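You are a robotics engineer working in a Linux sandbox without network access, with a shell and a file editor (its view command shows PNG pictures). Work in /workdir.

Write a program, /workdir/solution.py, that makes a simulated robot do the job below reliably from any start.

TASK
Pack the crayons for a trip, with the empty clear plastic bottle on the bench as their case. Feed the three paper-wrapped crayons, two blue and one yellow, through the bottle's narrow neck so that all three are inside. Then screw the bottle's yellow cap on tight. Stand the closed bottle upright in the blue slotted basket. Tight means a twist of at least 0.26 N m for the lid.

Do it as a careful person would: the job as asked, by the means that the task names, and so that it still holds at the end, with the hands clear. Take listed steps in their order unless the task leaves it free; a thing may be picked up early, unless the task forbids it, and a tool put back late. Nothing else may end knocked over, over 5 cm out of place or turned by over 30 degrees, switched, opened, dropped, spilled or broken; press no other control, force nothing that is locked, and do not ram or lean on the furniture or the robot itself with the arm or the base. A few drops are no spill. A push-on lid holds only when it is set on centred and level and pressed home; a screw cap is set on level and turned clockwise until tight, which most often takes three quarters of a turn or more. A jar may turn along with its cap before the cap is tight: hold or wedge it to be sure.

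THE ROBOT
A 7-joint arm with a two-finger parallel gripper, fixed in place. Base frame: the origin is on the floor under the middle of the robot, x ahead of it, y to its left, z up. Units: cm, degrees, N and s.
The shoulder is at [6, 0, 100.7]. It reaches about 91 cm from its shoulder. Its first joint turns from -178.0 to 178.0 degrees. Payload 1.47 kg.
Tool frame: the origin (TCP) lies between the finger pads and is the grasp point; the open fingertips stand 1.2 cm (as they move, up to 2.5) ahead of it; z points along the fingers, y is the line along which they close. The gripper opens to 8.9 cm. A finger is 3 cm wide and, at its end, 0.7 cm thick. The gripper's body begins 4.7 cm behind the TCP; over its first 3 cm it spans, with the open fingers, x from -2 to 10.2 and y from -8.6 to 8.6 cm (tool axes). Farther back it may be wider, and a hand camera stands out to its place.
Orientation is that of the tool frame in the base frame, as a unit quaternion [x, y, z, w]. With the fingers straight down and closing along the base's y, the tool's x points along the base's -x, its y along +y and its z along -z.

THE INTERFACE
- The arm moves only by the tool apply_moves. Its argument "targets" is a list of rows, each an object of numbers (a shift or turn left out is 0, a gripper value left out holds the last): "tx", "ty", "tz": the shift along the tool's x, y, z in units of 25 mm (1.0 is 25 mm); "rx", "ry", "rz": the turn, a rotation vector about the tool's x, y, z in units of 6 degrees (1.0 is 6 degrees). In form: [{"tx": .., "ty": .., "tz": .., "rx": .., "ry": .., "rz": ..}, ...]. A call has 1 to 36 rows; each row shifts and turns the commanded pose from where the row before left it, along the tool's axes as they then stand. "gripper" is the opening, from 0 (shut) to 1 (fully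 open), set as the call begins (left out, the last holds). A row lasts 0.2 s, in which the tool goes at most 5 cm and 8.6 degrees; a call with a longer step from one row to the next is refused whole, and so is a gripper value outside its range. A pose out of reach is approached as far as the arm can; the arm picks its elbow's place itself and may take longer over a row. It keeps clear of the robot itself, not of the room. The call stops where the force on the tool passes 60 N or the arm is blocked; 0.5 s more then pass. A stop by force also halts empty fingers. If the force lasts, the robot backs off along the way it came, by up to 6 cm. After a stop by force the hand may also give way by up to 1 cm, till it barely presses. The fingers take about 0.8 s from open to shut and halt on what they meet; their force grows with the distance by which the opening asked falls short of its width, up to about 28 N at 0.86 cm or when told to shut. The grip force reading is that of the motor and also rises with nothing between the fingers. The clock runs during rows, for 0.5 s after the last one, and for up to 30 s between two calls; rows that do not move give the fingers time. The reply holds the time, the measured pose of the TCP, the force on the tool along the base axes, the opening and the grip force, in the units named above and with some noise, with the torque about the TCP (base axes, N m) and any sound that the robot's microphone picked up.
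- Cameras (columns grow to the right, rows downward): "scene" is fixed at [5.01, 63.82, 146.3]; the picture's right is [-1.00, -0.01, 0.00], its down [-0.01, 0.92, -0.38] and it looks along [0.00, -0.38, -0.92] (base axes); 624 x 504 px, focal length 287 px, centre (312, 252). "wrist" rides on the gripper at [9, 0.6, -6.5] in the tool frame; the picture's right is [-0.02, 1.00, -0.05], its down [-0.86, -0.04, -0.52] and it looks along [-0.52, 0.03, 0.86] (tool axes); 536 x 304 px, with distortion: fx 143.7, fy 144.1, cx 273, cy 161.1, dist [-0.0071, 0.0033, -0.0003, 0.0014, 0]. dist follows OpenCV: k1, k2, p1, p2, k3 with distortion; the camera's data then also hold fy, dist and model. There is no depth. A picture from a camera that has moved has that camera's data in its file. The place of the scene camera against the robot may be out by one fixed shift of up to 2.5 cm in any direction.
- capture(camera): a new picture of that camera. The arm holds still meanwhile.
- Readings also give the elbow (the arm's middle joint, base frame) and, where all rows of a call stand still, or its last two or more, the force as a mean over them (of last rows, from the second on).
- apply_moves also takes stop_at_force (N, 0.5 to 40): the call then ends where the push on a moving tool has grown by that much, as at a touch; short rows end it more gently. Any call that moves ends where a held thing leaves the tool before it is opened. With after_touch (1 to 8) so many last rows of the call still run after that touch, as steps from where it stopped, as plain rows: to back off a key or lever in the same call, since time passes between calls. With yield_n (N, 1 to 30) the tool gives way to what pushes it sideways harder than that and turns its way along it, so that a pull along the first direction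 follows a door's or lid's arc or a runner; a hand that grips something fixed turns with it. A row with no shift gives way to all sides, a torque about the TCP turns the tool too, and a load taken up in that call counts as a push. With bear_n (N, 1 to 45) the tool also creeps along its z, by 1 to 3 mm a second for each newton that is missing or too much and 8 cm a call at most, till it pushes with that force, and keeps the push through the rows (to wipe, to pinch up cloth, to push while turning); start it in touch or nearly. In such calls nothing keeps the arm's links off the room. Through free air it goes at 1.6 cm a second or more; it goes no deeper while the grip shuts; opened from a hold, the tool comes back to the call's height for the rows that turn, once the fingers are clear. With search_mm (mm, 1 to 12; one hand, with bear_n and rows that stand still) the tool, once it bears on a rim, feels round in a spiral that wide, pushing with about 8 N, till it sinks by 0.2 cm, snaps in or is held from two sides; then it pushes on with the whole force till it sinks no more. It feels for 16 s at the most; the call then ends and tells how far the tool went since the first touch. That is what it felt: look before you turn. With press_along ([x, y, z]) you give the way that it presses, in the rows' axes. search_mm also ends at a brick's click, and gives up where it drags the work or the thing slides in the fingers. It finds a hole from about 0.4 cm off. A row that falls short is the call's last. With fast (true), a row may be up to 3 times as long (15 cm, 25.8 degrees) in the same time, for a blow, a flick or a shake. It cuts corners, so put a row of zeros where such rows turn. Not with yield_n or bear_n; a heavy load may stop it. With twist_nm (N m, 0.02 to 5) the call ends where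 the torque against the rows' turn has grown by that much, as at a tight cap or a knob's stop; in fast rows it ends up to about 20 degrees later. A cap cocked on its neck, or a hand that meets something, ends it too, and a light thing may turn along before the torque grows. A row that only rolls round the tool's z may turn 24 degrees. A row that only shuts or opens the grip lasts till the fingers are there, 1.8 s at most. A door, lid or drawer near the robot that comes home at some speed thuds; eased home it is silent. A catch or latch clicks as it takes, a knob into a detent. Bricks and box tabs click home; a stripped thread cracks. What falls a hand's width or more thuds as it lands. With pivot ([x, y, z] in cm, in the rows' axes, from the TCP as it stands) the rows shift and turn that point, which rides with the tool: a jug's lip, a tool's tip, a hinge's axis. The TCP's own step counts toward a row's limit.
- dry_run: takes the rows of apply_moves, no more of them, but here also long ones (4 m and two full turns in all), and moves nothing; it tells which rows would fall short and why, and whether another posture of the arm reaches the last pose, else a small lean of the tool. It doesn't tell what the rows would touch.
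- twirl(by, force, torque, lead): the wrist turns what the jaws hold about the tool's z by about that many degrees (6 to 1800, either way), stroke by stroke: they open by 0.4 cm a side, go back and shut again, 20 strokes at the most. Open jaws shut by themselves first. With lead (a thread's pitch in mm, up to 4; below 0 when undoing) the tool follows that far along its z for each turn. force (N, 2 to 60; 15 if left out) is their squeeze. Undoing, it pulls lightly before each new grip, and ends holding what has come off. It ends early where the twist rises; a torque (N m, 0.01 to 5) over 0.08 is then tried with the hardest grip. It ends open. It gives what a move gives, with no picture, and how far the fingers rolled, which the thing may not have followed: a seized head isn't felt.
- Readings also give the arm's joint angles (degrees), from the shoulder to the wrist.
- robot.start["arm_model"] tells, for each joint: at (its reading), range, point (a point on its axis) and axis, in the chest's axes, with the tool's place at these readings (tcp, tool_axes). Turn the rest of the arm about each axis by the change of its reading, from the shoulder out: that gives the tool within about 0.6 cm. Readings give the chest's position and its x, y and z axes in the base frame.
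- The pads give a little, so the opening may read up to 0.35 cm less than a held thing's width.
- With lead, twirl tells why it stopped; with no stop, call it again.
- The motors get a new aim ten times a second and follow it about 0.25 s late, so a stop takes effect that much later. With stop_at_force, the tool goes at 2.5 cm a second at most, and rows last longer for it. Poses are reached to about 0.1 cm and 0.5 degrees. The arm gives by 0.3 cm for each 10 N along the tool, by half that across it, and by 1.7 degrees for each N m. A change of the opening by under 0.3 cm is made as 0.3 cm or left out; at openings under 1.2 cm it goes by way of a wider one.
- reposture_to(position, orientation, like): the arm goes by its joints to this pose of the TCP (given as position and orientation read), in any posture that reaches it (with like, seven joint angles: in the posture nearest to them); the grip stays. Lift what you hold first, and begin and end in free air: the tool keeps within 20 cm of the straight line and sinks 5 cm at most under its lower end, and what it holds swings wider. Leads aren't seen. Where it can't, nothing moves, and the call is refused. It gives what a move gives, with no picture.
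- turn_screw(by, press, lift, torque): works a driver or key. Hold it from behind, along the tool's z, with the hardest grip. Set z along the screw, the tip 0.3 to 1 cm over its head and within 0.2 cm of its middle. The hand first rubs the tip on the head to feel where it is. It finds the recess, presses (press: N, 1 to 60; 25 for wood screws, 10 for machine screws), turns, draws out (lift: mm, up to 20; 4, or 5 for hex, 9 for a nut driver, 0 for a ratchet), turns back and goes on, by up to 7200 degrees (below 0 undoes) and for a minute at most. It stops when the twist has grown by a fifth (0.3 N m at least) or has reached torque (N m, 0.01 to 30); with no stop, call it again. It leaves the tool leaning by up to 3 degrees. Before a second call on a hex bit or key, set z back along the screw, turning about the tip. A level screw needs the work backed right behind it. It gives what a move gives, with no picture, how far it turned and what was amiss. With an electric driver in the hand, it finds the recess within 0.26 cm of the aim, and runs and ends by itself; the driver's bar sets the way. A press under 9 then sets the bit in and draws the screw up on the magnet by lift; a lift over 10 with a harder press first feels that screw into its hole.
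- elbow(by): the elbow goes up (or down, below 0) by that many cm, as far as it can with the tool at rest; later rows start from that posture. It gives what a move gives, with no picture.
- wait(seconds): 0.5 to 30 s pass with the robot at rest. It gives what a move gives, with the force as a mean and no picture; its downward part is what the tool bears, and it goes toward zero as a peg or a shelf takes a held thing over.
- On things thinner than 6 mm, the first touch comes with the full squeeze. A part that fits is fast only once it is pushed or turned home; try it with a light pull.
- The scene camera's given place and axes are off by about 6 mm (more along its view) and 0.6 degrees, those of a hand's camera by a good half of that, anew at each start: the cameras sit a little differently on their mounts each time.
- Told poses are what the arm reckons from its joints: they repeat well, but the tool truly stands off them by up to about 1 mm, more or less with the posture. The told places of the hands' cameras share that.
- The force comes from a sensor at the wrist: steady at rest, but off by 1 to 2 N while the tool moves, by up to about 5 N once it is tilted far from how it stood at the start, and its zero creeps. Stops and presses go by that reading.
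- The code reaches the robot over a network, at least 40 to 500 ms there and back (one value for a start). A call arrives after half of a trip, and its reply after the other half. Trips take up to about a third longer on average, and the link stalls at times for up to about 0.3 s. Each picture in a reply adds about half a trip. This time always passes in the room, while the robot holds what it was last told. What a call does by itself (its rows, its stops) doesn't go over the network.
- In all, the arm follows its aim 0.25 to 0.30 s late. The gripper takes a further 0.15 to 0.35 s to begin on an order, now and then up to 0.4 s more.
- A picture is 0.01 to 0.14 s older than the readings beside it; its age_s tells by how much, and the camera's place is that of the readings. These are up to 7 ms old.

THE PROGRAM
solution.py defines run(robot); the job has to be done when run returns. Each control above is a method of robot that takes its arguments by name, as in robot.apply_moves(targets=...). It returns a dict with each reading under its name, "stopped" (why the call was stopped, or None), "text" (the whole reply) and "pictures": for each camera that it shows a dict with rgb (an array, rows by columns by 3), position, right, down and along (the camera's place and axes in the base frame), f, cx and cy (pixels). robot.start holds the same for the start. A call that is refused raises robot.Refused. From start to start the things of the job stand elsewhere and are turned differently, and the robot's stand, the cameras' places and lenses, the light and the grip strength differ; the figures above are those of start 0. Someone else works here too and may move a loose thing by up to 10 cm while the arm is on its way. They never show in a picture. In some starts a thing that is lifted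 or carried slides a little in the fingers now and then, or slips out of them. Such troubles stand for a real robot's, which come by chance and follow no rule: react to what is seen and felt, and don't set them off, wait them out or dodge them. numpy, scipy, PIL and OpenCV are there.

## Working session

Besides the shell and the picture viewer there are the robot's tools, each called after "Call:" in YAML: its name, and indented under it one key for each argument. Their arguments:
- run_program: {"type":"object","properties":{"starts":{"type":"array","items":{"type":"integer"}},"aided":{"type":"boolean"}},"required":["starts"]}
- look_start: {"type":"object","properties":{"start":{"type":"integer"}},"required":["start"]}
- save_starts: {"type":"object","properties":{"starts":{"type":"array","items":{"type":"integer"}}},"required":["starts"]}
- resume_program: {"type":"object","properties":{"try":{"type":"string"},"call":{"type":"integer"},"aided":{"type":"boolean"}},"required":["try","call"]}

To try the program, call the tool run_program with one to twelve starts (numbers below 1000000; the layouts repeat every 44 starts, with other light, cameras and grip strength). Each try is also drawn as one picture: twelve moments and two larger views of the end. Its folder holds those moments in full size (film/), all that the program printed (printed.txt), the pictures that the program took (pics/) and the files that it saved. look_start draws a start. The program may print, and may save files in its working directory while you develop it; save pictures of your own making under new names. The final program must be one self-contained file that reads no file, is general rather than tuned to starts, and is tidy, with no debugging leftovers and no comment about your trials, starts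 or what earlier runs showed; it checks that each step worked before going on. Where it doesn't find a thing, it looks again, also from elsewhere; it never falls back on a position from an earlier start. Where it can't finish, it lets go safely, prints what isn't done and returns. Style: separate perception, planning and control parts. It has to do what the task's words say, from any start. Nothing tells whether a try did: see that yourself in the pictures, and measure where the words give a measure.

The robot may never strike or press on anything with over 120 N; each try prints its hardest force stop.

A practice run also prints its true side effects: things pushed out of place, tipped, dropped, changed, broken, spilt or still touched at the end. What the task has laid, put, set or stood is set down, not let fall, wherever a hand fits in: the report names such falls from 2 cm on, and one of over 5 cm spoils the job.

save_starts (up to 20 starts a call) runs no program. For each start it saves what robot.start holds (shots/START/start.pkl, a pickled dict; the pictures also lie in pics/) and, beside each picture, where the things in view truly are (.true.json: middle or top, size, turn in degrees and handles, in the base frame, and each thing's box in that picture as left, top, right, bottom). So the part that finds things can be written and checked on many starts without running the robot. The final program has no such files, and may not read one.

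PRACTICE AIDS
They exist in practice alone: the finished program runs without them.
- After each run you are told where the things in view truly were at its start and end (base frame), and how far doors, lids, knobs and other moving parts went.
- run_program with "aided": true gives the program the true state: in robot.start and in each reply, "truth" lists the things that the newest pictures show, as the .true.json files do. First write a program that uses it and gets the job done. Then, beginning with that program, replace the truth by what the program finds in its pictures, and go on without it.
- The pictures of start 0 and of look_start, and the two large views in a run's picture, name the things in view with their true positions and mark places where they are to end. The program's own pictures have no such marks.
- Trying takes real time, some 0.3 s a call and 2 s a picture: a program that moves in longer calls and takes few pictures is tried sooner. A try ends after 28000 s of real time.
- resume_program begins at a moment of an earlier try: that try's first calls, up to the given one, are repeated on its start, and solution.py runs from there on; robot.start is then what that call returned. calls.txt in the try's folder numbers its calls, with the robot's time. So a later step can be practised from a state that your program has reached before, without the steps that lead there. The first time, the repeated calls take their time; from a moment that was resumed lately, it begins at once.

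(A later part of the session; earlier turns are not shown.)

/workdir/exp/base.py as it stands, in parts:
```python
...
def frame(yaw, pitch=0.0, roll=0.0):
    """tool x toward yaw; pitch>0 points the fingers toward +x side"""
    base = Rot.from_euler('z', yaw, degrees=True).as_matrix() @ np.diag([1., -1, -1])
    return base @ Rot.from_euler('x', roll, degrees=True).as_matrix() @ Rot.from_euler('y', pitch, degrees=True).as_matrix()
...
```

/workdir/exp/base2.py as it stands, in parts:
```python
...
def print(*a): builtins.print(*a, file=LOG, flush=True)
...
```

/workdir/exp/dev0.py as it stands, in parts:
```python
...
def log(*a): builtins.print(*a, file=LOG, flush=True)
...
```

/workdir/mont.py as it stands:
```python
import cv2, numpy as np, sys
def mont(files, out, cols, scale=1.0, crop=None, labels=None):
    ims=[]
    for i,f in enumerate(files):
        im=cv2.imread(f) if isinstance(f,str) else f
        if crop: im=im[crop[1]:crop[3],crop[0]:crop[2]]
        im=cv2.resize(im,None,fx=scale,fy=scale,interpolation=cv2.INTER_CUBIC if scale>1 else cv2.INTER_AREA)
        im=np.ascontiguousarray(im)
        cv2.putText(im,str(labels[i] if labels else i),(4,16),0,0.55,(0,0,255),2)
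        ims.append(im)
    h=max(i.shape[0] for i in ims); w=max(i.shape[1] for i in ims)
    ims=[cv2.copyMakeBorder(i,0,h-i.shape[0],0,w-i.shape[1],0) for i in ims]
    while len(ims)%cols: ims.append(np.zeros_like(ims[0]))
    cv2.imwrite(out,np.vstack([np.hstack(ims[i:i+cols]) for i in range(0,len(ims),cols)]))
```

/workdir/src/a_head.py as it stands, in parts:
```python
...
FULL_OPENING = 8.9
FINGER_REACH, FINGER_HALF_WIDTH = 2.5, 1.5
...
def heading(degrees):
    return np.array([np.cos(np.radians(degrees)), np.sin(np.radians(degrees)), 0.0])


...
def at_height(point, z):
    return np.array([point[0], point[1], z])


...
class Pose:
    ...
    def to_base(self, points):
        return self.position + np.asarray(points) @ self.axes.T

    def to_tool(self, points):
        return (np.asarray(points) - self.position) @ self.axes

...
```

```bash
cd /workdir && cat > data.py <<'E'
import pickle, glob, numpy as np, cv2
np.set_printoptions(precision=2, suppress=True, linewidth=170)
RUNS = sorted(glob.glob('runs/013_*') + glob.glob('runs/014_*'), key=lambda s: int(s.split('start')[1]))
def load(run): return pickle.load(open(run + '/shots.pkl', 'rb'))
def truths(shots):
    out = []
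    for s in shots:
        for t in s.get('truth') or []:
            if 'centre' not in t: continue
            if not any(o['name'] == t['name'] and np.linalg.norm(np.subtract(o['centre'], t['centre'])) < 0.5 for o in out): out.append(t)
    return out
def bgr(s, cam='wrist'): return np.ascontiguousarray(np.asarray(s['pictures'][cam]['rgb'])[..., ::-1])
E
python3 - <<'E'
from data import *
from mont import mont
ims=[];lab=[]
for r in RUNS[:12]:
    S=load(r); sv=[s for s in S if s['tag']=='survey']
    ims.append(cv2.resize(bgr(sv[10]),(500,300),interpolation=cv2.INTER_AREA)); lab.append(r.split('start')[1])
    p=sv[0]['pictures']['wrist']; print(r,p['rgb'].shape,round(p['f']),np.round(p['dist'],3), p.get('model'))
mont(ims,'tmp/m.png',3,labels=lab)
E
```

```text
runs/014_start0 (304, 536, 3) 144 [-0.01  0.   -0.    0.    0.  ] radial
runs/013_start2 (304, 536, 3) 134 [ 0.02  0.01 -0.   -0.    0.  ] radial
runs/014_start5 (304, 536, 3) 149 [ 0.02 -0.    0.    0.    0.  ] radial
runs/014_start9 (304, 536, 3) 158 [ 0.01  0.01  0.   -0.    0.  ] radial
runs/014_start12 (304, 536, 3) 162 [ 0.03 -0.01  0.   -0.    0.  ] radial
runs/014_start13 (304, 536, 3) 155 [ 0.03 -0.01 -0.   -0.    0.  ] radial
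runs/014_start16 (304, 536, 3) 135 [0.04 0.   0.   0.   0.  ] radial
runs/013_start17 (304, 536, 3) 221 [ 0.03 -0.03 -0.   -0.    0.  ] radial
runs/014_start22 (304, 536, 3) 198 [ 0.04 -0.03 -0.    0.    0.  ] radial
runs/014_start23 (304, 536, 3) 146 [ 0.01  0.    0.   -0.    0.  ] radial
runs/014_start30 (304, 536, 3) 149 [ 0.05 -0.01  0.   -0.    0.  ] radial
runs/014_start36 (304, 536, 3) 181 [ 0.05 -0.02  0.   -0.    0.  ] radial
```

View /workdir/tmp/m.png

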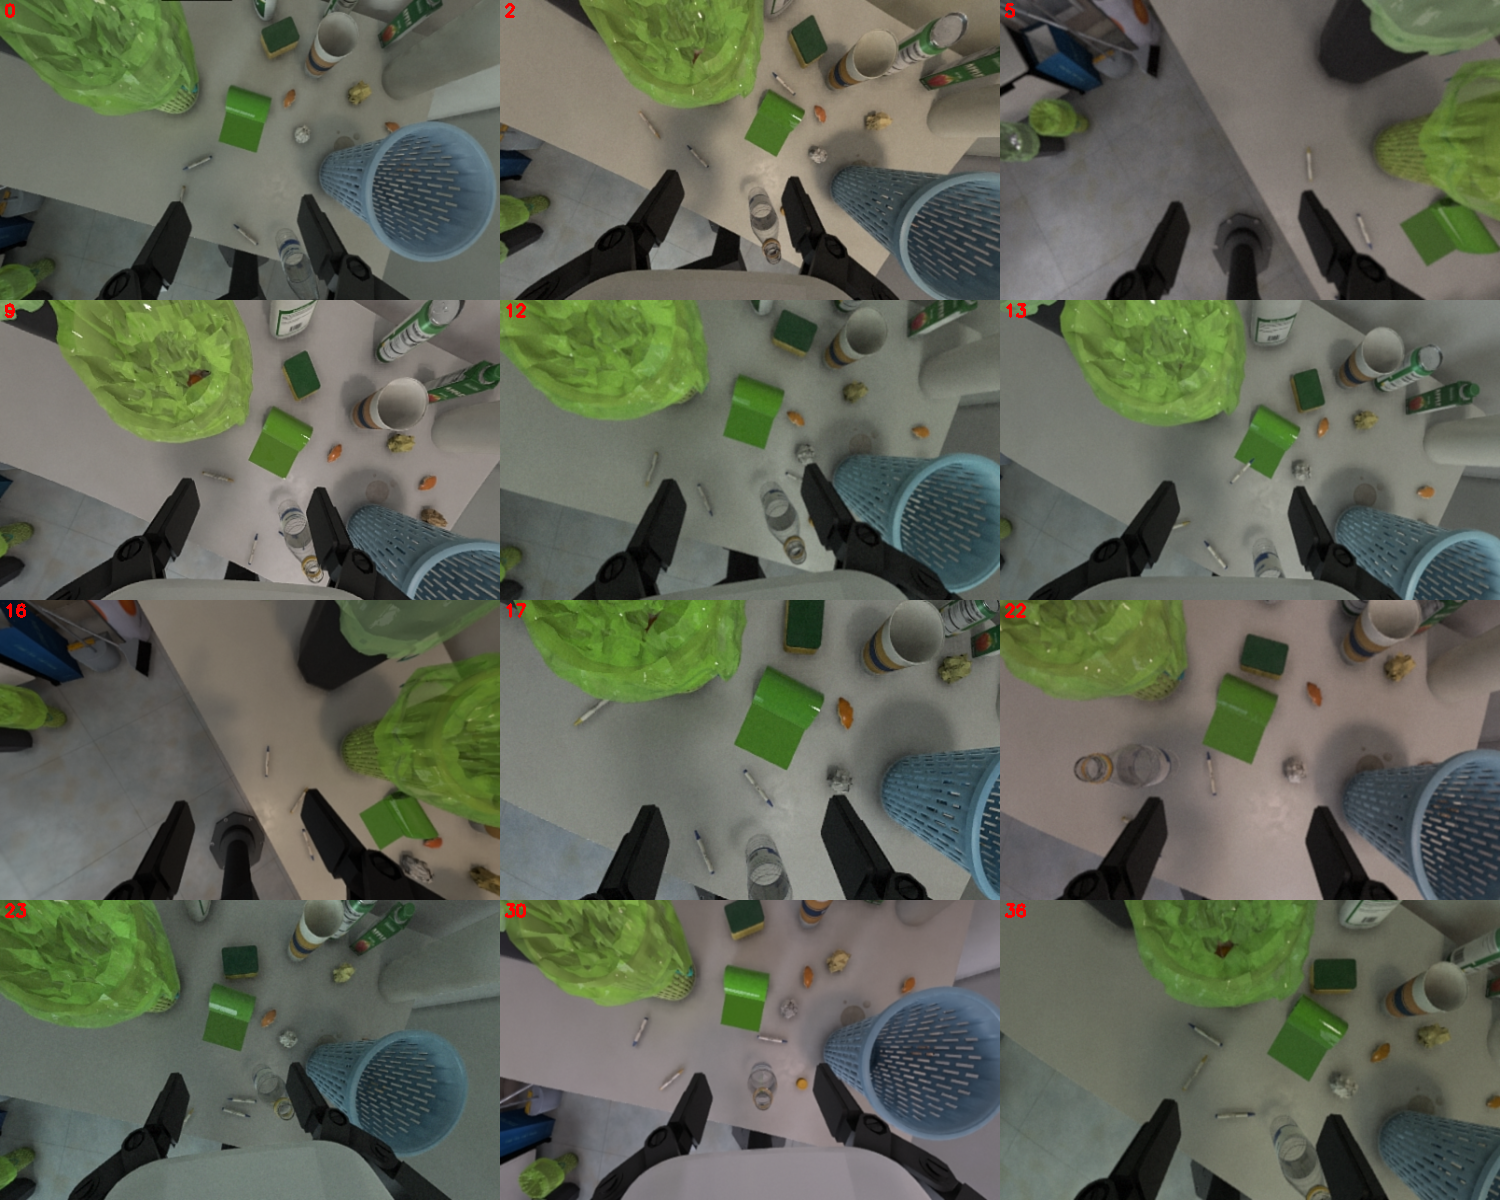

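```bash
cd /workdir && cat > src/b1_view.py <<'E'
# ======================================================================================
# Perception
# ======================================================================================

class View:
    """One picture of the hand's camera, with the pose and opening of the hand."""

    def __init__(self, picture, pose, opening, mount):
        self.rgb = np.asarray(picture["rgb"], np.float32)
        self.pose, self.opening, self.mount = pose, opening, mount
        self.focal = np.array([picture["f"], picture.get("fy", picture["f"])])
        self.centre = np.array([picture["cx"], picture["cy"]]) - 0.5
        self.lens = np.array(picture.get("dist", np.zeros(5)), float)
        axes = np.array([picture["right"], picture["down"], picture["along"]]).T
        self.told = Pose(np.array(picture["position"]), Rotation.from_matrix(axes).as_matrix())

    @property
    def camera(self):
        """The told pose of the camera, set right by what is known of its mount's error."""
        return Pose(self.told.position + self.pose.axes @ self.mount[:3],
                    self.told.axes @ Rotation.from_rotvec(self.mount[3:], degrees=True).as_matrix())

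    def project(self, points):
        local = self.camera.to_tool(points)
        x, y = np.moveaxis(local[..., :2] / np.maximum(local[..., 2:], 0.01), -1, 0)
        k1, k2, p1, p2, k3 = self.lens
        r2 = np.minimum(x * x + y * y, np.sum((self.centre / self.focal) ** 2))
        gain = 1 + r2 * (k1 + r2 * (k2 + r2 * k3)) + np.clip(2 * (p1 * y + p2 * x), -0.05, 0.05)
        pixels = np.stack([x * gain + p2 * r2, y * gain + p1 * r2], -1) * self.focal + self.centre
        return np.where(local[..., 2:] > 0.01, np.clip(pixels, -5000, 5000), -5000)

    def rays(self, pixels):
        bent = (np.asarray(pixels, float) - self.centre) / self.focal
        straight = cv2.undistortPoints(bent.reshape(-1, 1, 2), np.eye(3), self.lens)[:, 0]
        rays = np.column_stack([straight, np.ones(len(straight))]) @ self.camera.axes.T
        return (rays / np.linalg.norm(rays, axis=1, keepdims=True)).reshape(*bent.shape[:-1], 3)

    def on_level(self, pixels, z):
        rays, eye = self.rays(pixels), self.camera.position
        return eye + rays * (z - eye[2]) / np.minimum(rays[..., 2:], -0.01)

    def sample(self, image, points):
        """The image's values where the points appear; NaN where the picture doesn't show them."""
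        pixels = self.project(points).astype(np.float32)
        order = pixels.reshape(-1, 2)
        grid = np.resize(order, (-(-len(order) // 1024), 1024, 2))
        values = cv2.remap(image, grid, None, cv2.INTER_LINEAR, borderValue=(np.nan,) * 3)
        return values.reshape(-1, *image.shape[2:])[:len(order)].reshape(
            pixels.shape[:-1] + image.shape[2:])

    @cached_property
    def hand(self):
        mask = np.zeros(self.rgb.shape[:2], np.uint8)
        for corners in hand_blocks(self.opening, 0.35):
            pixels = self.project(self.pose.to_base(corners)).astype(np.int32)
            cv2.fillConvexPoly(mask, cv2.convexHull(pixels), 1)
        return mask > 0

    @cached_property
    def colour(self):
        """Lightness, yellowness and greenness on a log scale; all are 0 for the bare bench."""
        red, green, blue = np.moveaxis(np.log(self.rgb + 12), -1, 0)
        colour = np.dstack([(red + green + blue) / 3, (red + green) / 2 - blue, green - red])
        colour[self.hand] = np.nan
        samples = colour[::4, ::4][~self.hand[::4, ::4]]
        usual = np.median(samples[np.abs(samples[:, 1:]).max(1) < 0.3], 0)
        for spread in (0.15, 0.08):
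            usual = np.median(samples[np.abs(samples - usual)[:, 1:].max(1) < spread], 0)
        return colour - usual


E
python3 - <<'E'
import re
s=open('src/a_head.py').read()
s=s.rstrip('\n')+'''


def block(*sections):
    """The corners of a convex piece given by its sections (z, x from, x to, y from, y to)."""
    return np.array([(x, y, z) for z, x0, x1, y0, y1 in sections
                     for x, y in product((x0, x1), (y0, y1))])


def hand_blocks(opening, margin=0.0):
    """The fingers, their knuckles and the palm as convex pieces in the tool frame."""
    inner, tip = opening / 2, finger_reach(opening)
    finger = [block((tip, -1.5, 1.5, inner, inner + 0.7), (tip - 1.1, -1.5, 1.5, inner, inner + 0.8)),
              block((tip - 1.1, -1.6, 1.6, inner, inner + 1.4), (tip - 5.5, -1.6, 1.6, inner, inner + 1.6)),
              block((tip - 4.5, -0.9, 0.9, inner, inner + 3.2), (-5.5, -0.9, 0.9, 0.6 * inner, 0.7 * inner + 5.6))]
    palm = block((-4.7, -2.0, 2.0, -5.5, 5.5), (-8.0, -3.2, 3.2, -5.5, 5.5))
    pieces = finger + [piece * [1, -1, 1] for piece in finger] + [palm]
    return [piece + margin * np.sign(piece - np.repeat(piece.reshape(2, 4, 3).mean(1), 4, 0) + [0, 0, 1e-9] * (piece - piece.mean(0))) for piece in pieces]


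def finger_reach(opening):
    return float(np.interp(opening, [3.0, 4.5, 6.5, FULL_OPENING], [FINGER_REACH, 2.4, 2.05, 1.25]))


'''
open('src/a_head.py','w').write(s)
E
cat >> data.py <<'E'
def lib(*names):
    import types, os
    m = types.ModuleType('sol'); import sys; sys.modules['sol'] = m
    files = sorted(glob.glob('src/*.py'))
    for f in files: exec(compile(open(f).read(), f, 'exec'), m.__dict__)
    return m
def views(m, shots, tags, mount=None):
    from scipy.spatial.transform import Rotation
    mount = np.zeros(6) if mount is None else mount
    return [m.View(s['pictures']['wrist'], m.Pose(np.array(s['position']), Rotation.from_quat(s['orientation']).as_matrix()), s['opening'], mount) for s in shots if s['tag'] in tags and 'wrist' in s['pictures']]
def show_colour(c):
    L, Y, G = np.moveaxis(np.nan_to_num(c, nan=-0.0), -1, 0)
    b = L - 2 * Y / 3; r = L + Y / 3 - G / 2; g = L + Y / 3 + G / 2
    im = np.clip(np.exp(np.dstack([b, g, r])) * 160, 0, 255).astype(np.uint8)
    im[np.isnan(c[..., 0])] = (80, 0, 80)
    return im
E
python3 - <<'E'
from data import *
from mont import mont
m=lib()
ims=[];lab=[]
for r in RUNS:
    S=load(r); V=views(m,S,('survey',)); T=truths(S)
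    for t in T:
        if t['name']!='crayon': continue
        c=np.array(t['centre']); d=m.heading(t['yaw']); n=m.heading(t['yaw']+90)
        u,v=np.meshgrid(np.arange(-7,7,0.2),np.arange(-2.4,2.4,0.2))
        P=c+u[...,None]*d+v[...,None]*n
        best=sorted(V,key=lambda w:np.linalg.norm(w.camera.position-c)+1000*np.isnan(w.sample(w.colour,P[8:16,10:60])).mean())
        ims.append(np.vstack([show_colour(w.sample(w.colour,P)) for w in best[:2]])); lab.append(r.split('start')[1])
print(T[0])
mont(ims,'tmp/m.png',6,3.5,labels=lab)
ims=[]
for r in RUNS[:6]:
    S=load(r); v=views(m,S,('survey',))[10]
    im=np.clip(v.rgb[...,::-1]*1.6,0,255).astype(np.uint8).copy(); cs,_=cv2.findContours(v.hand.astype(np.uint8),0,1); cv2.drawContours(im,cs,-1,(0,0,255),1); ims.append(im)
mont(ims,'tmp/m2.png',3)
E
```

```text
{'name': 'crayon', 'centre': [16.3, 37.2, 75.5], 'size': [9.2, 0.8, 0.8], 'yaw': -29.0, 'tilt': 0, 'foot_top_z': [75.1, 75.9]}
```

View /workdir/tmp/m.png

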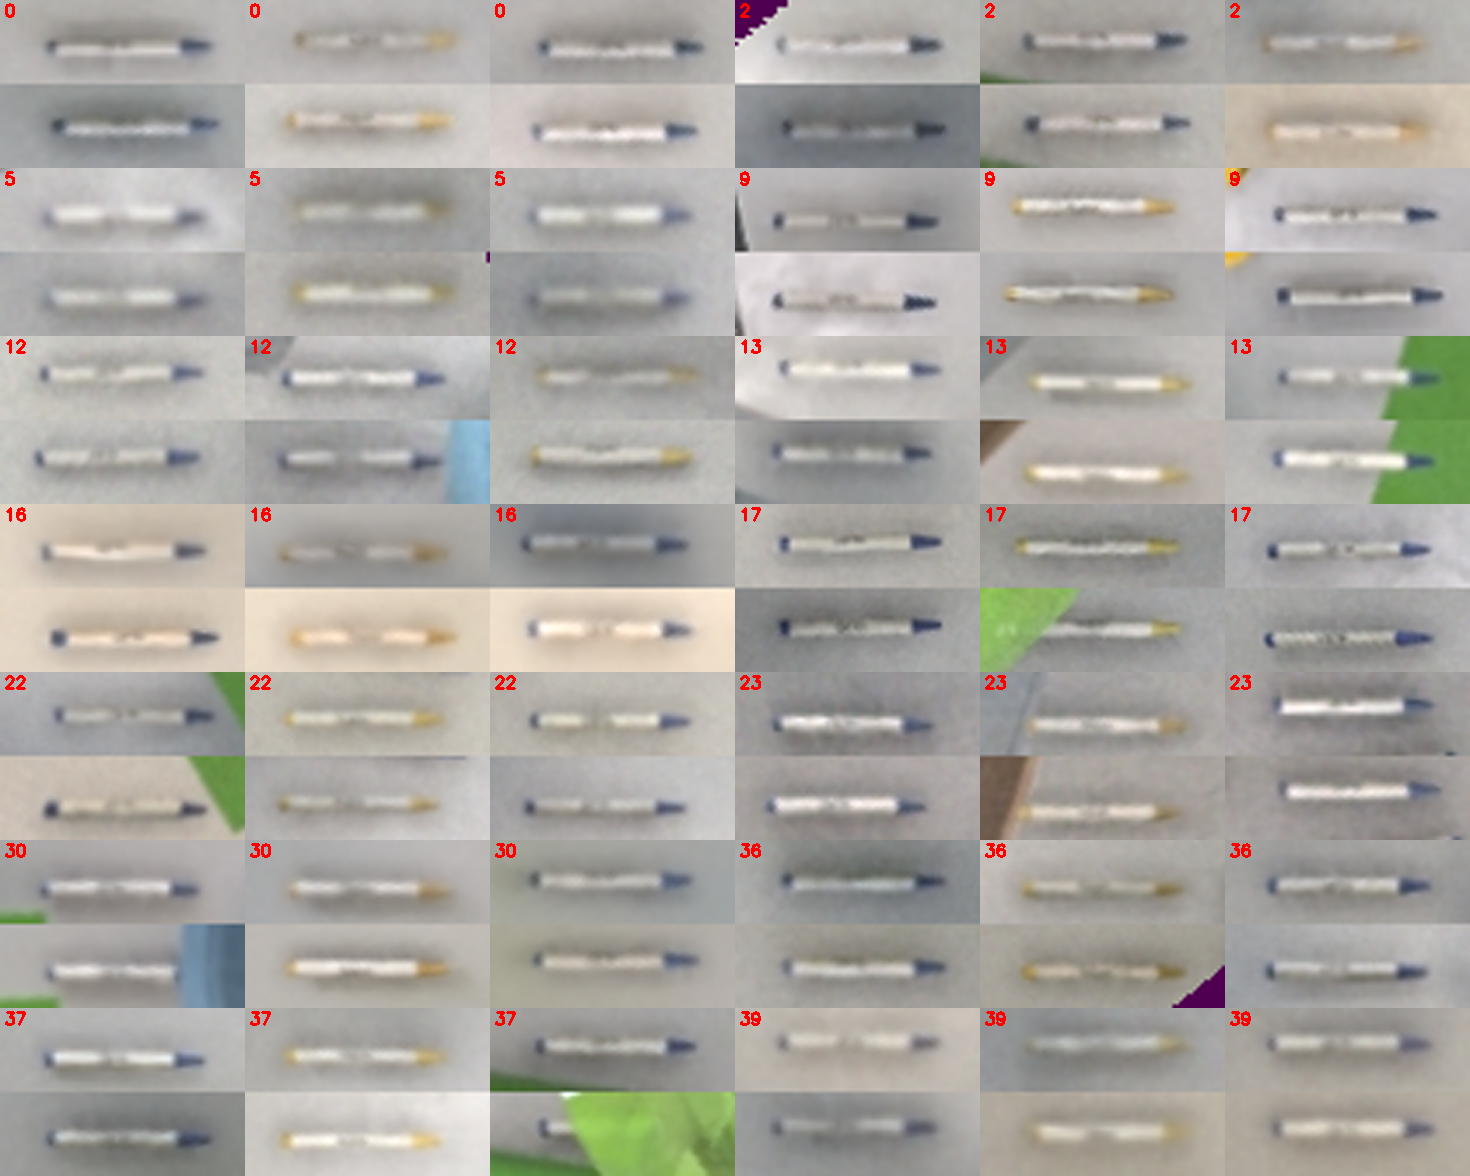

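View /workdir/tmp/m2.png

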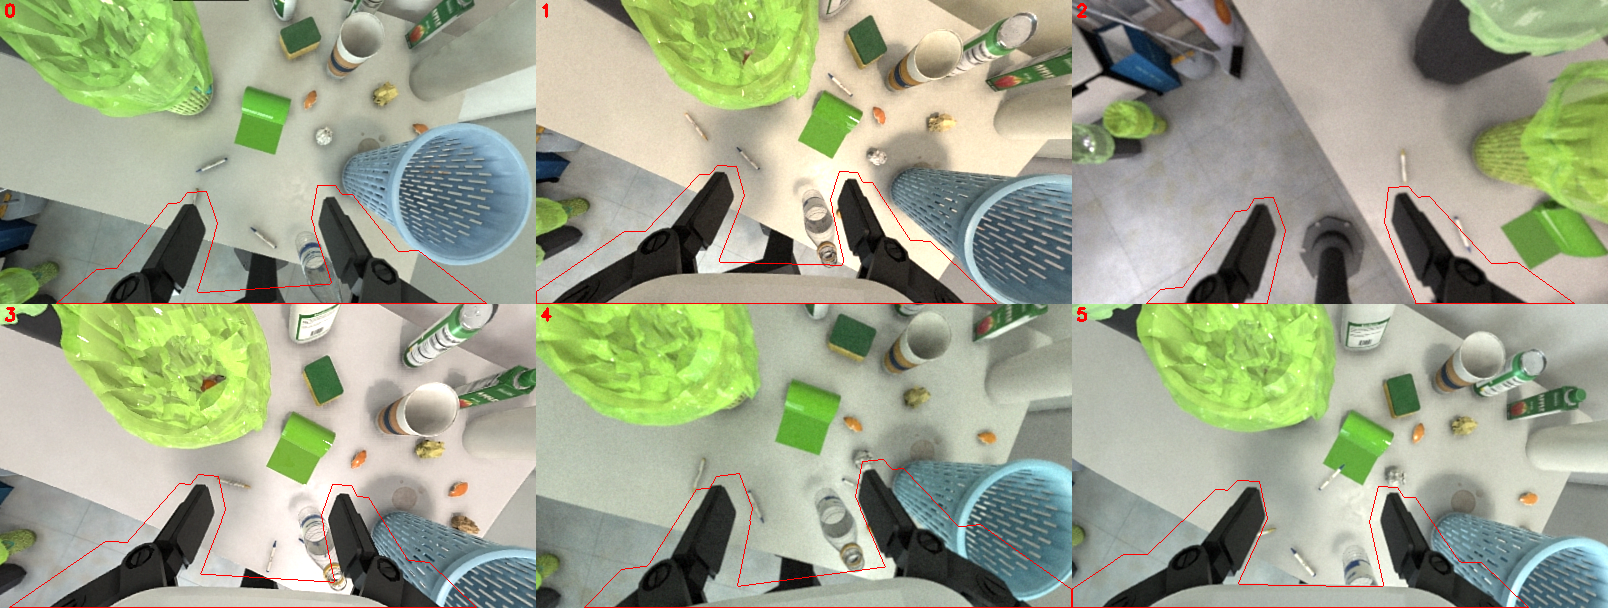

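```bash
cd /workdir && python3 - <<'E'
from data import *
from mont import mont
m=lib()
ims=[]
for r in [RUNS[3],RUNS[7],RUNS[13]]:
    S=load(r); V=views(m,S,('survey',)); v=V[0]
    print([w.opening for w in V])
    med=np.percentile([w.rgb for w in V],70,axis=0)[...,::-1]
    for sg in(-1,1):
        c=v.project(v.pose.to_base([0,sg*5,-0.5])); h=int(v.focal[0]*0.26)
        x0,y0=int(c[0])-h,int(c[1])-h; k=600/(2*h)
        im=cv2.resize(np.clip(255*(med[y0:y0+2*h,x0:x0+2*h]/150)**0.6,0,255).astype(np.uint8),(600,600),interpolation=cv2.INTER_CUBIC)
        for x in(-1.5,1.5):
            for y,z in((4.445,1.25),(5.145,1.25),(4.445,-2.5),(5.845,0.15)):
                p=(v.project(v.pose.to_base([x,sg*y,z]))-[x0,y0]+0.5)*k
                cv2.circle(im,tuple(p.astype(int)),3,(0,0,255) if x>0 else (255,0,0),-1)
        ims.append(im)
mont([ims[i] for i in (0,2,4,1,3,5)],'tmp/m.png',3,0.8)
E
```

```text
[8.88, 8.88, 8.88, 8.88, 8.88, 8.88, 8.88, 8.88, 8.88, 8.88, 8.88, 8.88, 8.88]
[8.89, 8.89, 8.89, 8.89, 8.89, 8.89, 8.89, 8.89, 8.89, 8.89, 8.89, 8.89, 8.89]
[8.88, 8.88, 8.88, 8.88, 8.88, 8.88, 8.88, 8.88, 8.88, 8.88, 8.88, 8.88, 8.88]
```

View /workdir/tmp/m.png

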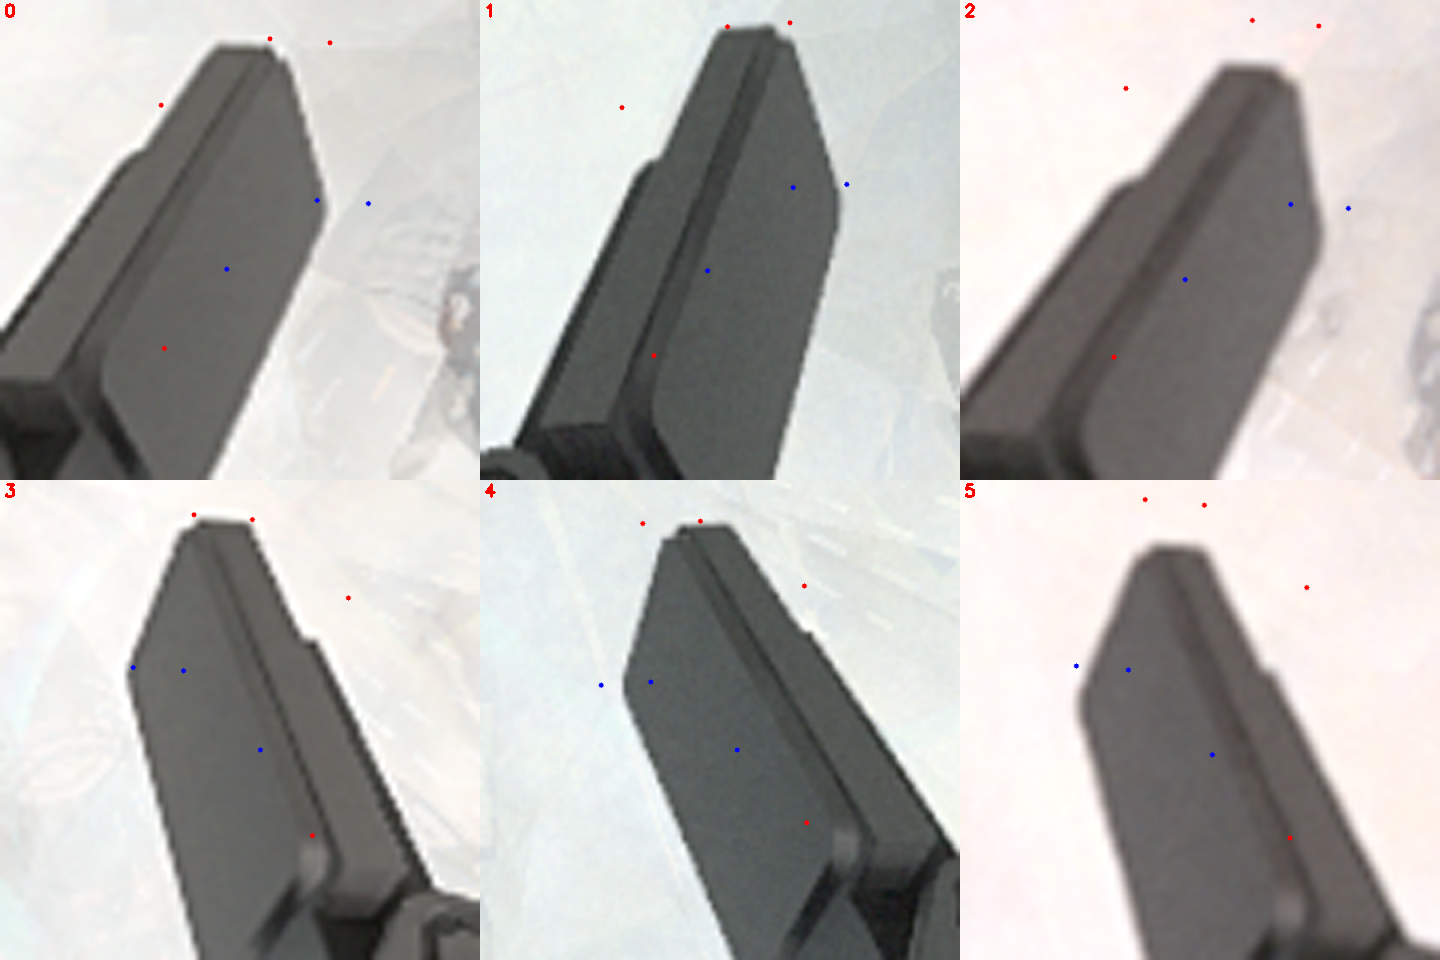

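```bash
cd /workdir && python3 - <<'E'
from data import *
from mont import mont
m=lib()
ims=[];lab=[]
for r in RUNS:
    S=load(r); V=views(m,S,('neck',)); T=truths(S)
    b=[t for t in T if t['name']=='water bottle'][0]; c=m.at_height(b['centre'],b['foot_top_z'][1]-1.2)
    print(r,b['size'],b['foot_top_z'])
    for v in V[:4]:
        p=v.project(c); h=int(v.focal[0]*0.2); x0,y0=int(p[0])-h,int(p[1])-h
        ims.append(cv2.resize(show_colour(v.colour)[y0:y0+2*h,x0:x0+2*h],(180,180),interpolation=cv2.INTER_CUBIC)); lab.append(r.split('start')[1])
mont(ims,'tmp/m.png',8,labels=lab)
E
```

```text
runs/014_start0 [6.4, 6.4, 21.3] [75.9, 97.2]
runs/013_start2 [6.4, 6.4, 21.3] [76.5, 97.8]
runs/014_start5 [6.4, 6.4, 21.3] [76.4, 97.7]
runs/014_start9 [6.4, 6.4, 21.3] [75.4, 96.7]
runs/014_start12 [6.4, 6.4, 21.3] [75.6, 96.9]
runs/014_start13 [6.4, 6.4, 21.3] [77.0, 98.3]
runs/014_start16 [6.4, 6.4, 21.3] [76.8, 98.1]
runs/013_start17 [6.4, 6.4, 21.3] [75.6, 96.9]
runs/014_start22 [6.4, 6.4, 21.3] [76.2, 97.5]
runs/014_start23 [6.4, 6.4, 21.3] [76.3, 97.6]
runs/014_start30 [6.4, 6.4, 21.3] [75.2, 96.5]
runs/014_start36 [6.4, 6.4, 21.3] [76.3, 97.6]
runs/014_start37 [6.4, 6.4, 21.3] [75.0, 96.3]
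runs/014_start39 [6.4, 6.4, 21.3] [75.1, 96.4]
```

View /workdir/tmp/m.png

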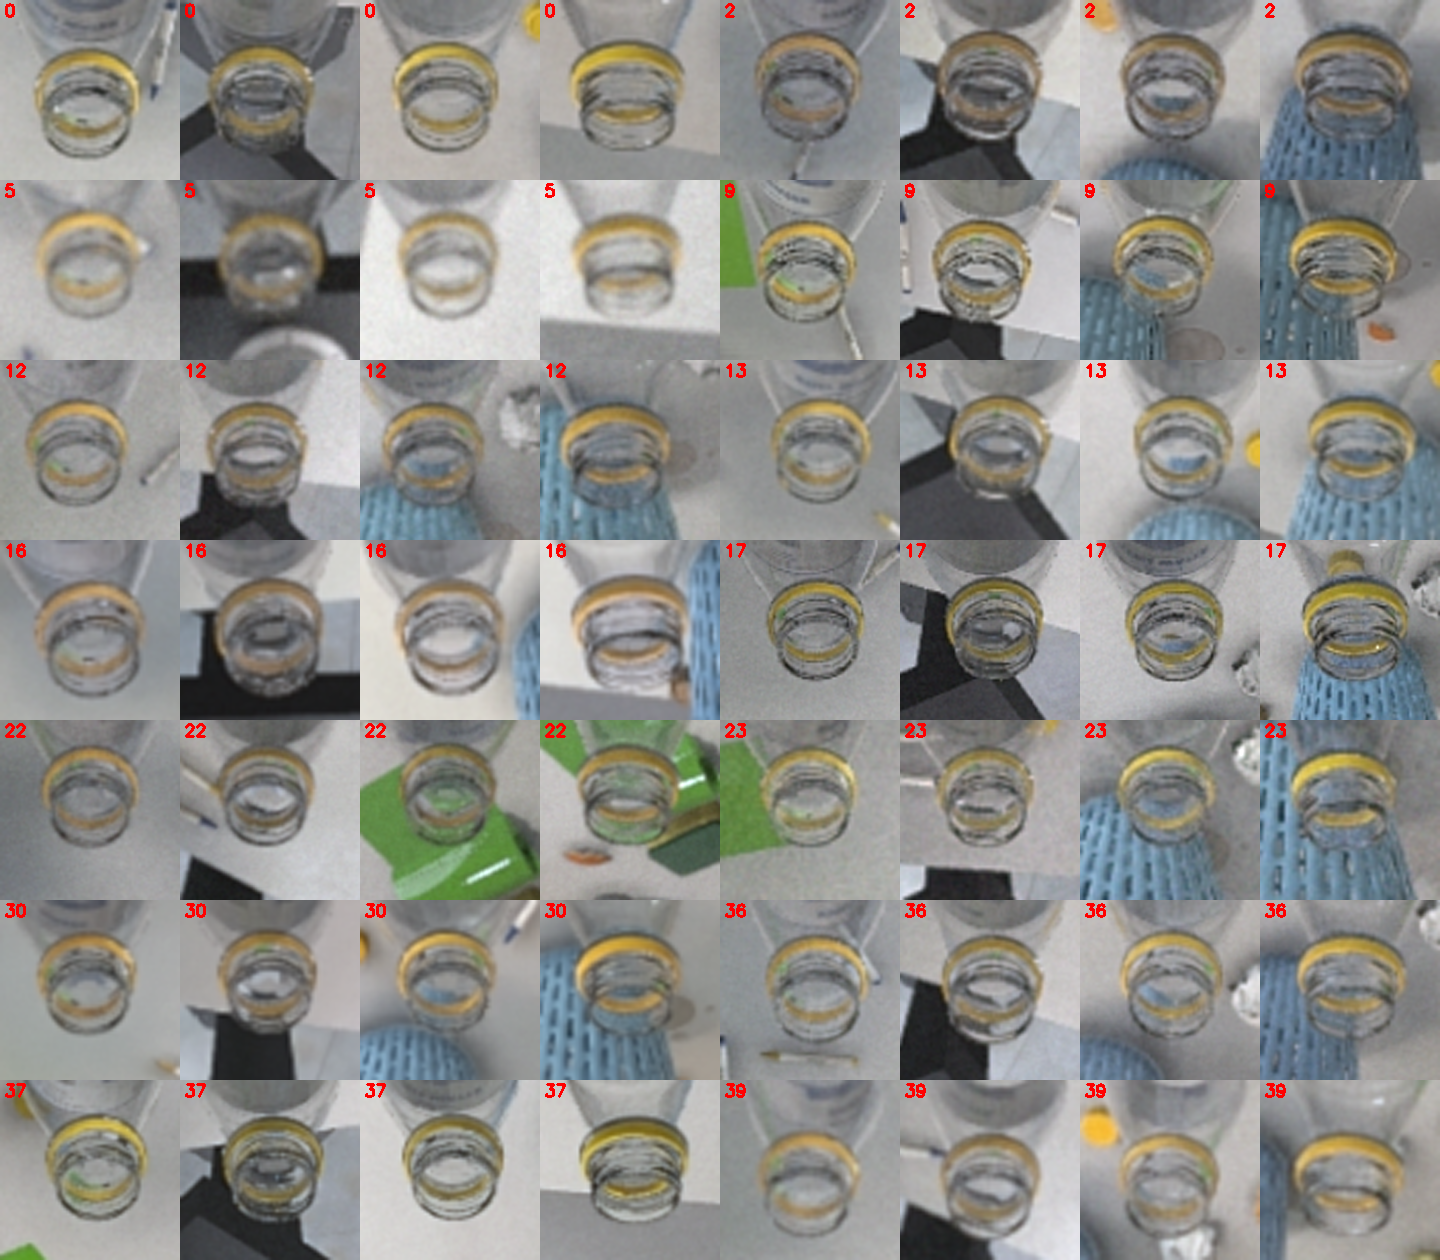

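```bash
cd /workdir && cat > exp/cal.py <<'E'
import sys; sys.path.insert(0,'.')
from data import *
from scipy import optimize, ndimage
m=lib()
def yellow(v):
    c=np.nan_to_num(v.colour); return np.clip(c[...,1]-3*np.maximum(c[...,2],0),0,None)
def circle(r,n=48):
    a=np.linspace(0,2*np.pi,n,endpoint=False); return np.c_[r*np.cos(a),r*np.sin(a),0*a]
def samp(img,px): return ndimage.map_coordinates(img,px[...,::-1].T,order=1,mode='nearest')
D=[]
for r in RUNS:
    S=load(r); mount=np.zeros(6); V=views(m,S,('survey',),mount); N=views(m,S,('neck',),mount); T=truths(S)
    g=np.percentile([w.rgb.mean(2) for w in V],70,axis=0).astype(np.float32)
    k=np.ones((11,11),np.uint8); dark=np.percentile(g[V[0].hand],15); light=cv2.dilate(cv2.blur(g,(3,3)),k)
    rel=(g-dark)/np.maximum(light-dark,0.6*(np.median(g[~V[0].hand])-dark))
    big=cv2.resize(rel,None,fx=4,fy=4,interpolation=cv2.INTER_CUBIC)<0.5
    sdf=cv2.resize((ndimage.distance_transform_edt(~big)-ndimage.distance_transform_edt(big))/4,g.shape[::-1],interpolation=cv2.INTER_AREA)
    b=[t for t in T if t['name']=='water bottle'][0]; top=m.at_height(b['centre'],b['foot_top_z'][1])
    rings=[]
    for v in N:
        y=cv2.GaussianBlur(np.minimum(yellow(v),0.6),(0,0),v.focal[0]/130)
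        c=top-[0,0,1.55]
        G=np.array([[a,b_,0] for a in np.arange(-1.2,1.2,0.1) for b_ in np.arange(-1.2,1.2,0.1)])
        sc=v.sample(y,(c+G)[:,None]+circle(1.45)).mean(1); c=c+G[np.nanargmax(sc)]
        o=optimize.minimize(lambda p:-samp(y,v.project(c+[p[0],p[1],0]+circle(p[2]))).mean(),[0.01,0.01,1.45],method='Nelder-Mead',options=dict(initial_simplex=np.array([0,0,1.45])+np.vstack([np.zeros(3),0.05*np.eye(3)])))
        rings.append((v,v.project(c+[*o.x[:2],0]),o.x[2]/np.linalg.norm(c-v.camera.position)))
    lid=np.array([t for t in T if t['name']=='lid'][0]['centre']); caps=[]
    for v in V:
        p=v.project(lid)
        if not np.isfinite(v.sample(v.colour,lid+circle(3.5))).all(): continue
        lab,n=ndimage.label(yellow(v)>0.55); l=lab[int(round(p[1])),int(round(p[0]))]
        if not l: continue
        hull=cv2.convexHull(v.project(lid+np.vstack([circle(1.58)+[0,0,.65],circle(1.58)-[0,0,.65]])).astype(np.float32)); M=cv2.moments(hull)
        if abs((lab==l).sum()/M['m00']-1)>0.15: continue
        caps.append((v,np.array(ndimage.center_of_mass(lab==l))[::-1]-[M['m10']/M['m00'],M['m01']/M['m00']]+p))
    for v in V+N: v.rgb=None; v.__dict__.pop('colour',None); v.__dict__.pop('hand',None)
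    D.append(dict(run=r,mount=mount,v=V[0],sdf=sdf,top=top,rings=rings,lid=lid,caps=caps))
def edges(P,w):
    a,z1,b,z2,t1,c,t2=P; h=w/2
    segs=[((-a,h,-2.2),(-a,h,0.5)),((-0.8,h,z1),(0.8,h,z1)),((b,h+0.3,z2),(b,h+0.6,z2)),((b,h+t1,-0.1),(b,h+t1,0.9)),((c,h+t2,-2.0),(c,h+t2,-0.7))]
    p=np.vstack([np.linspace(s,e,6) for s,e in segs]); return np.vstack([p,p*[1,-1,1]])
def fres(d,P): v=d['v']; return samp(d['sdf'],v.project(v.pose.to_base(edges(P,v.opening))))
P0=np.array([1.3,1.2,1.3,1.25,0.8,1.0,1.3])
for d in D:
    best=None
    for x in (-0.6,0,0.6):
      for y in (-0.6,0,0.6):
        def f(q): d['mount'][:3]=q; return np.r_[fres(d,P0),q/0.4]
        o=optimize.least_squares(f,[x,y,0],loss='soft_l1',diff_step=None,x_scale=0.1)
        if best is None or o.cost<best.cost: best=o
    d['mount'][:3]=best.x
def dres(d,g,q):
    d['mount'][:]=q[:6]
    return np.concatenate([fres(d,g[:7])/0.7,q[:3]/0.35,q[3:6]/0.35,q[6:]/0.07]+[(v.project(d['top']-[0,0,g[7]]+q[6:9])-p)/0.5 for v,p,_ in d['rings']]+[(v.project(d['lid']+q[9:])-p)/0.4 for v,p in d['caps']])
x0=np.r_[P0,1.55,np.concatenate([np.r_[d['mount'],np.zeros(6)] for d in D])]
F=lambda x: np.concatenate([dres(d,x[:8],x[8+12*i:20+12*i]) for i,d in enumerate(D)]+[(x[:7]-P0)/0.3])
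L=[len(dres(d,x0[:8],x0[8+12*i:20+12*i])) for i,d in enumerate(D)]
sp=np.zeros((sum(L)+7,len(x0)),bool); sp[:,:8]=True
for i in range(len(D)): sp[sum(L[:i]):sum(L[:i+1]),8+12*i:20+12*i]=True
o=optimize.least_squares(F,x0,jac_sparsity=sp,loss='soft_l1',max_nfev=60,x_scale='jac')
np.set_printoptions(precision=3)
g=o.x[:8]; print(g,o.cost,np.std(o.fun)); F(o.x)
np.set_printoptions(precision=2)
for i,d in enumerate(D):
    q=o.x[8+12*i:20+12*i]; 
    rr=np.mean([k*np.linalg.norm(d['top']-[0,0,g[7]]-v.camera.position) for v,p,k in d['rings']])
    print(d['run'][9:],q[:6],q[6:9],len(d['caps']),'finger rms %.2f'%np.std(fres(d,g[:7])),'r %.2f'%rr)
    def f(q): d['mount'][:]=q; return np.r_[fres(d,g[:7])/0.7,q/0.35]
    o2=optimize.least_squares(f,np.r_[q[:3],0,0,0],loss='soft_l1'); f(o2.x)
    print('     finger only',o2.x,'ring err',np.array([np.linalg.norm(v.on_level(p,d['top'][2]-g[7])[:2]-d['top'][:2]) for v,p,_ in d['rings']]))
print(np.mean([fres(d,g[:7]) for d in D],0).reshape(2,5,6))
E
time python3 exp/cal.py
```

```text
[1.399 0.961 1.515 0.974 0.758 0.792 1.404 1.378] 63.13126761443996 0.3913988383819173
start0 [-0.21  0.17  0.28  0.28  0.15 -0.01] [-0.09  0.08  0.03] 1 finger rms 0.14 r 1.47
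     finger only [-0.2   0.2   0.31  0.07  0.01  0.02] ring err [0.15 0.16 0.1  0.04 0.24]
start2 [-0.41  0.16  0.14 -0.04 -0.11 -0.2 ] [ 0.    0.04 -0.04] 0 finger rms 0.11 r 1.45
     finger only [-0.41  0.15  0.12  0.03 -0.02 -0.18] ring err [0.03 0.1  0.09 0.09 0.07]
start5 [-0.25  0.18 -0.15 -0.11 -0.22 -0.04] [-0.   -0.02 -0.03] 0 finger rms 0.21 r 1.45
     finger only [-0.26  0.16 -0.17  0.   -0.11 -0.05] ring err [0.13 0.09 0.09 0.04 0.07]
start9 [-0.37  0.27  0.06  0.43  0.26  0.28] [-0.08  0.   -0.05] 3 finger rms 0.12 r 1.46
     finger only [-0.33  0.3   0.13  0.07  0.1   0.28] ring err [0.06 0.08 0.12 0.1  0.07]
start12 [-0.2   0.5   0.02  0.12  0.   -0.3 ] [ 0.01 -0.03  0.02] 0 finger rms 0.12 r 1.46
     finger only [-0.2   0.51  0.02  0.09 -0.06 -0.3 ] ring err [0.04 0.03 0.08 0.11 0.02]
start13 [ 0.   -0.19 -0.42 -0.07 -0.08  0.29] [-0.01  0.05  0.01] 0 finger rms 0.15 r 1.46
     finger only [ 0.   -0.19 -0.42 -0.07 -0.13  0.27] ring err [0.06 0.08 0.06 0.03 0.09]
start16 [-0.39  0.07  0.51  0.04  0.22  0.22] [-0.    0.03  0.02] 0 finger rms 0.12 r 1.47
     finger only [-0.38  0.08  0.52 -0.    0.16  0.22] ring err [0.03 0.07 0.01 0.02 0.09]
start17 [-0.24 -0.1  -0.02  0.09 -0.11 -0.29] [-0.01  0.01  0.03] 2 finger rms 0.36 r 1.48
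     finger only [-0.23 -0.11 -0.01 -0.02 -0.09 -0.31] ring err [0.04 0.05 0.04 0.08 0.05]
start22 [-0.24  0.14 -0.55 -0.28 -0.03 -0.08] [-0.05 -0.02 -0.09] 0 finger rms 0.13 r 1.45
     finger only [-0.27  0.16 -0.58 -0.08 -0.09 -0.05] ring err [0.08 0.12 0.15 0.17]
start23 [-0.24  0.11 -0.7  -0.11  0.04  0.28] [-0.05 -0.02  0.04] 0 finger rms 0.11 r 1.45
     finger only [-0.23  0.11 -0.69 -0.15  0.03  0.24] ring err [0.08 0.09 0.04 0.1  0.13]
start30 [-0.12  0.2  -0.71  0.06 -0.1   0.03] [0.01 0.   0.05] 0 finger rms 0.11 r 1.45
     finger only [-0.11  0.2  -0.69 -0.05 -0.04  0.05] ring err [0.04 0.07 0.08 0.08 0.1 ]
start36 [-0.09 -0.01 -0.22 -0.19  0.06  0.06] [-0.11 -0.04 -0.02] 0 finger rms 0.57 r 1.46
     finger only [-0.1  -0.01 -0.23 -0.13  0.1   0.06] ring err [0.13 0.11 0.15 0.16 0.09]
start37 [ 0.15 -0.06 -0.38 -0.54 -0.13  0.31] [-0.07  0.01  0.03] 1 finger rms 0.11 r 1.46
     finger only [ 0.11 -0.08 -0.44 -0.14 -0.09  0.22] ring err [0.06 0.09 0.12 0.05 0.12]
start39 [ 0.24  0.1   0.14  0.04  0.03 -0.02] [ 0.02 -0.04 -0.03] 0 finger rms 0.11 r 1.46
     finger only [ 0.24  0.1   0.13  0.1   0.04 -0.02] ring err [0.09 0.06 0.07 0.06 0.07]
[[[-0.27  0.05  0.04  0.06  0.08  0.12]
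  [ 0.09  0.06  0.07  0.02  0.02  0.04]
  [-0.06 -0.06 -0.03 -0.03 -0.06 -0.07]
  [-0.04  0.03  0.04  0.02  0.03  0.16]
  [-0.05  0.01  0.04  0.09  0.1   0.16]]

 [[-0.23 -0.02 -0.03 -0.06  0.    0.04]
  [-0.06  0.02 -0.03 -0.02 -0.07 -0.08]
  [ 0.01  0.01  0.02  0.03  0.04  0.07]
  [-0.08 -0.09 -0.06 -0.08 -0.05  0.22]
  [-0.08 -0.06 -0.08 -0.02  0.01  0.01]]]
real	0m10.667s
user	0m10.213s
sys	0m0.640s
```

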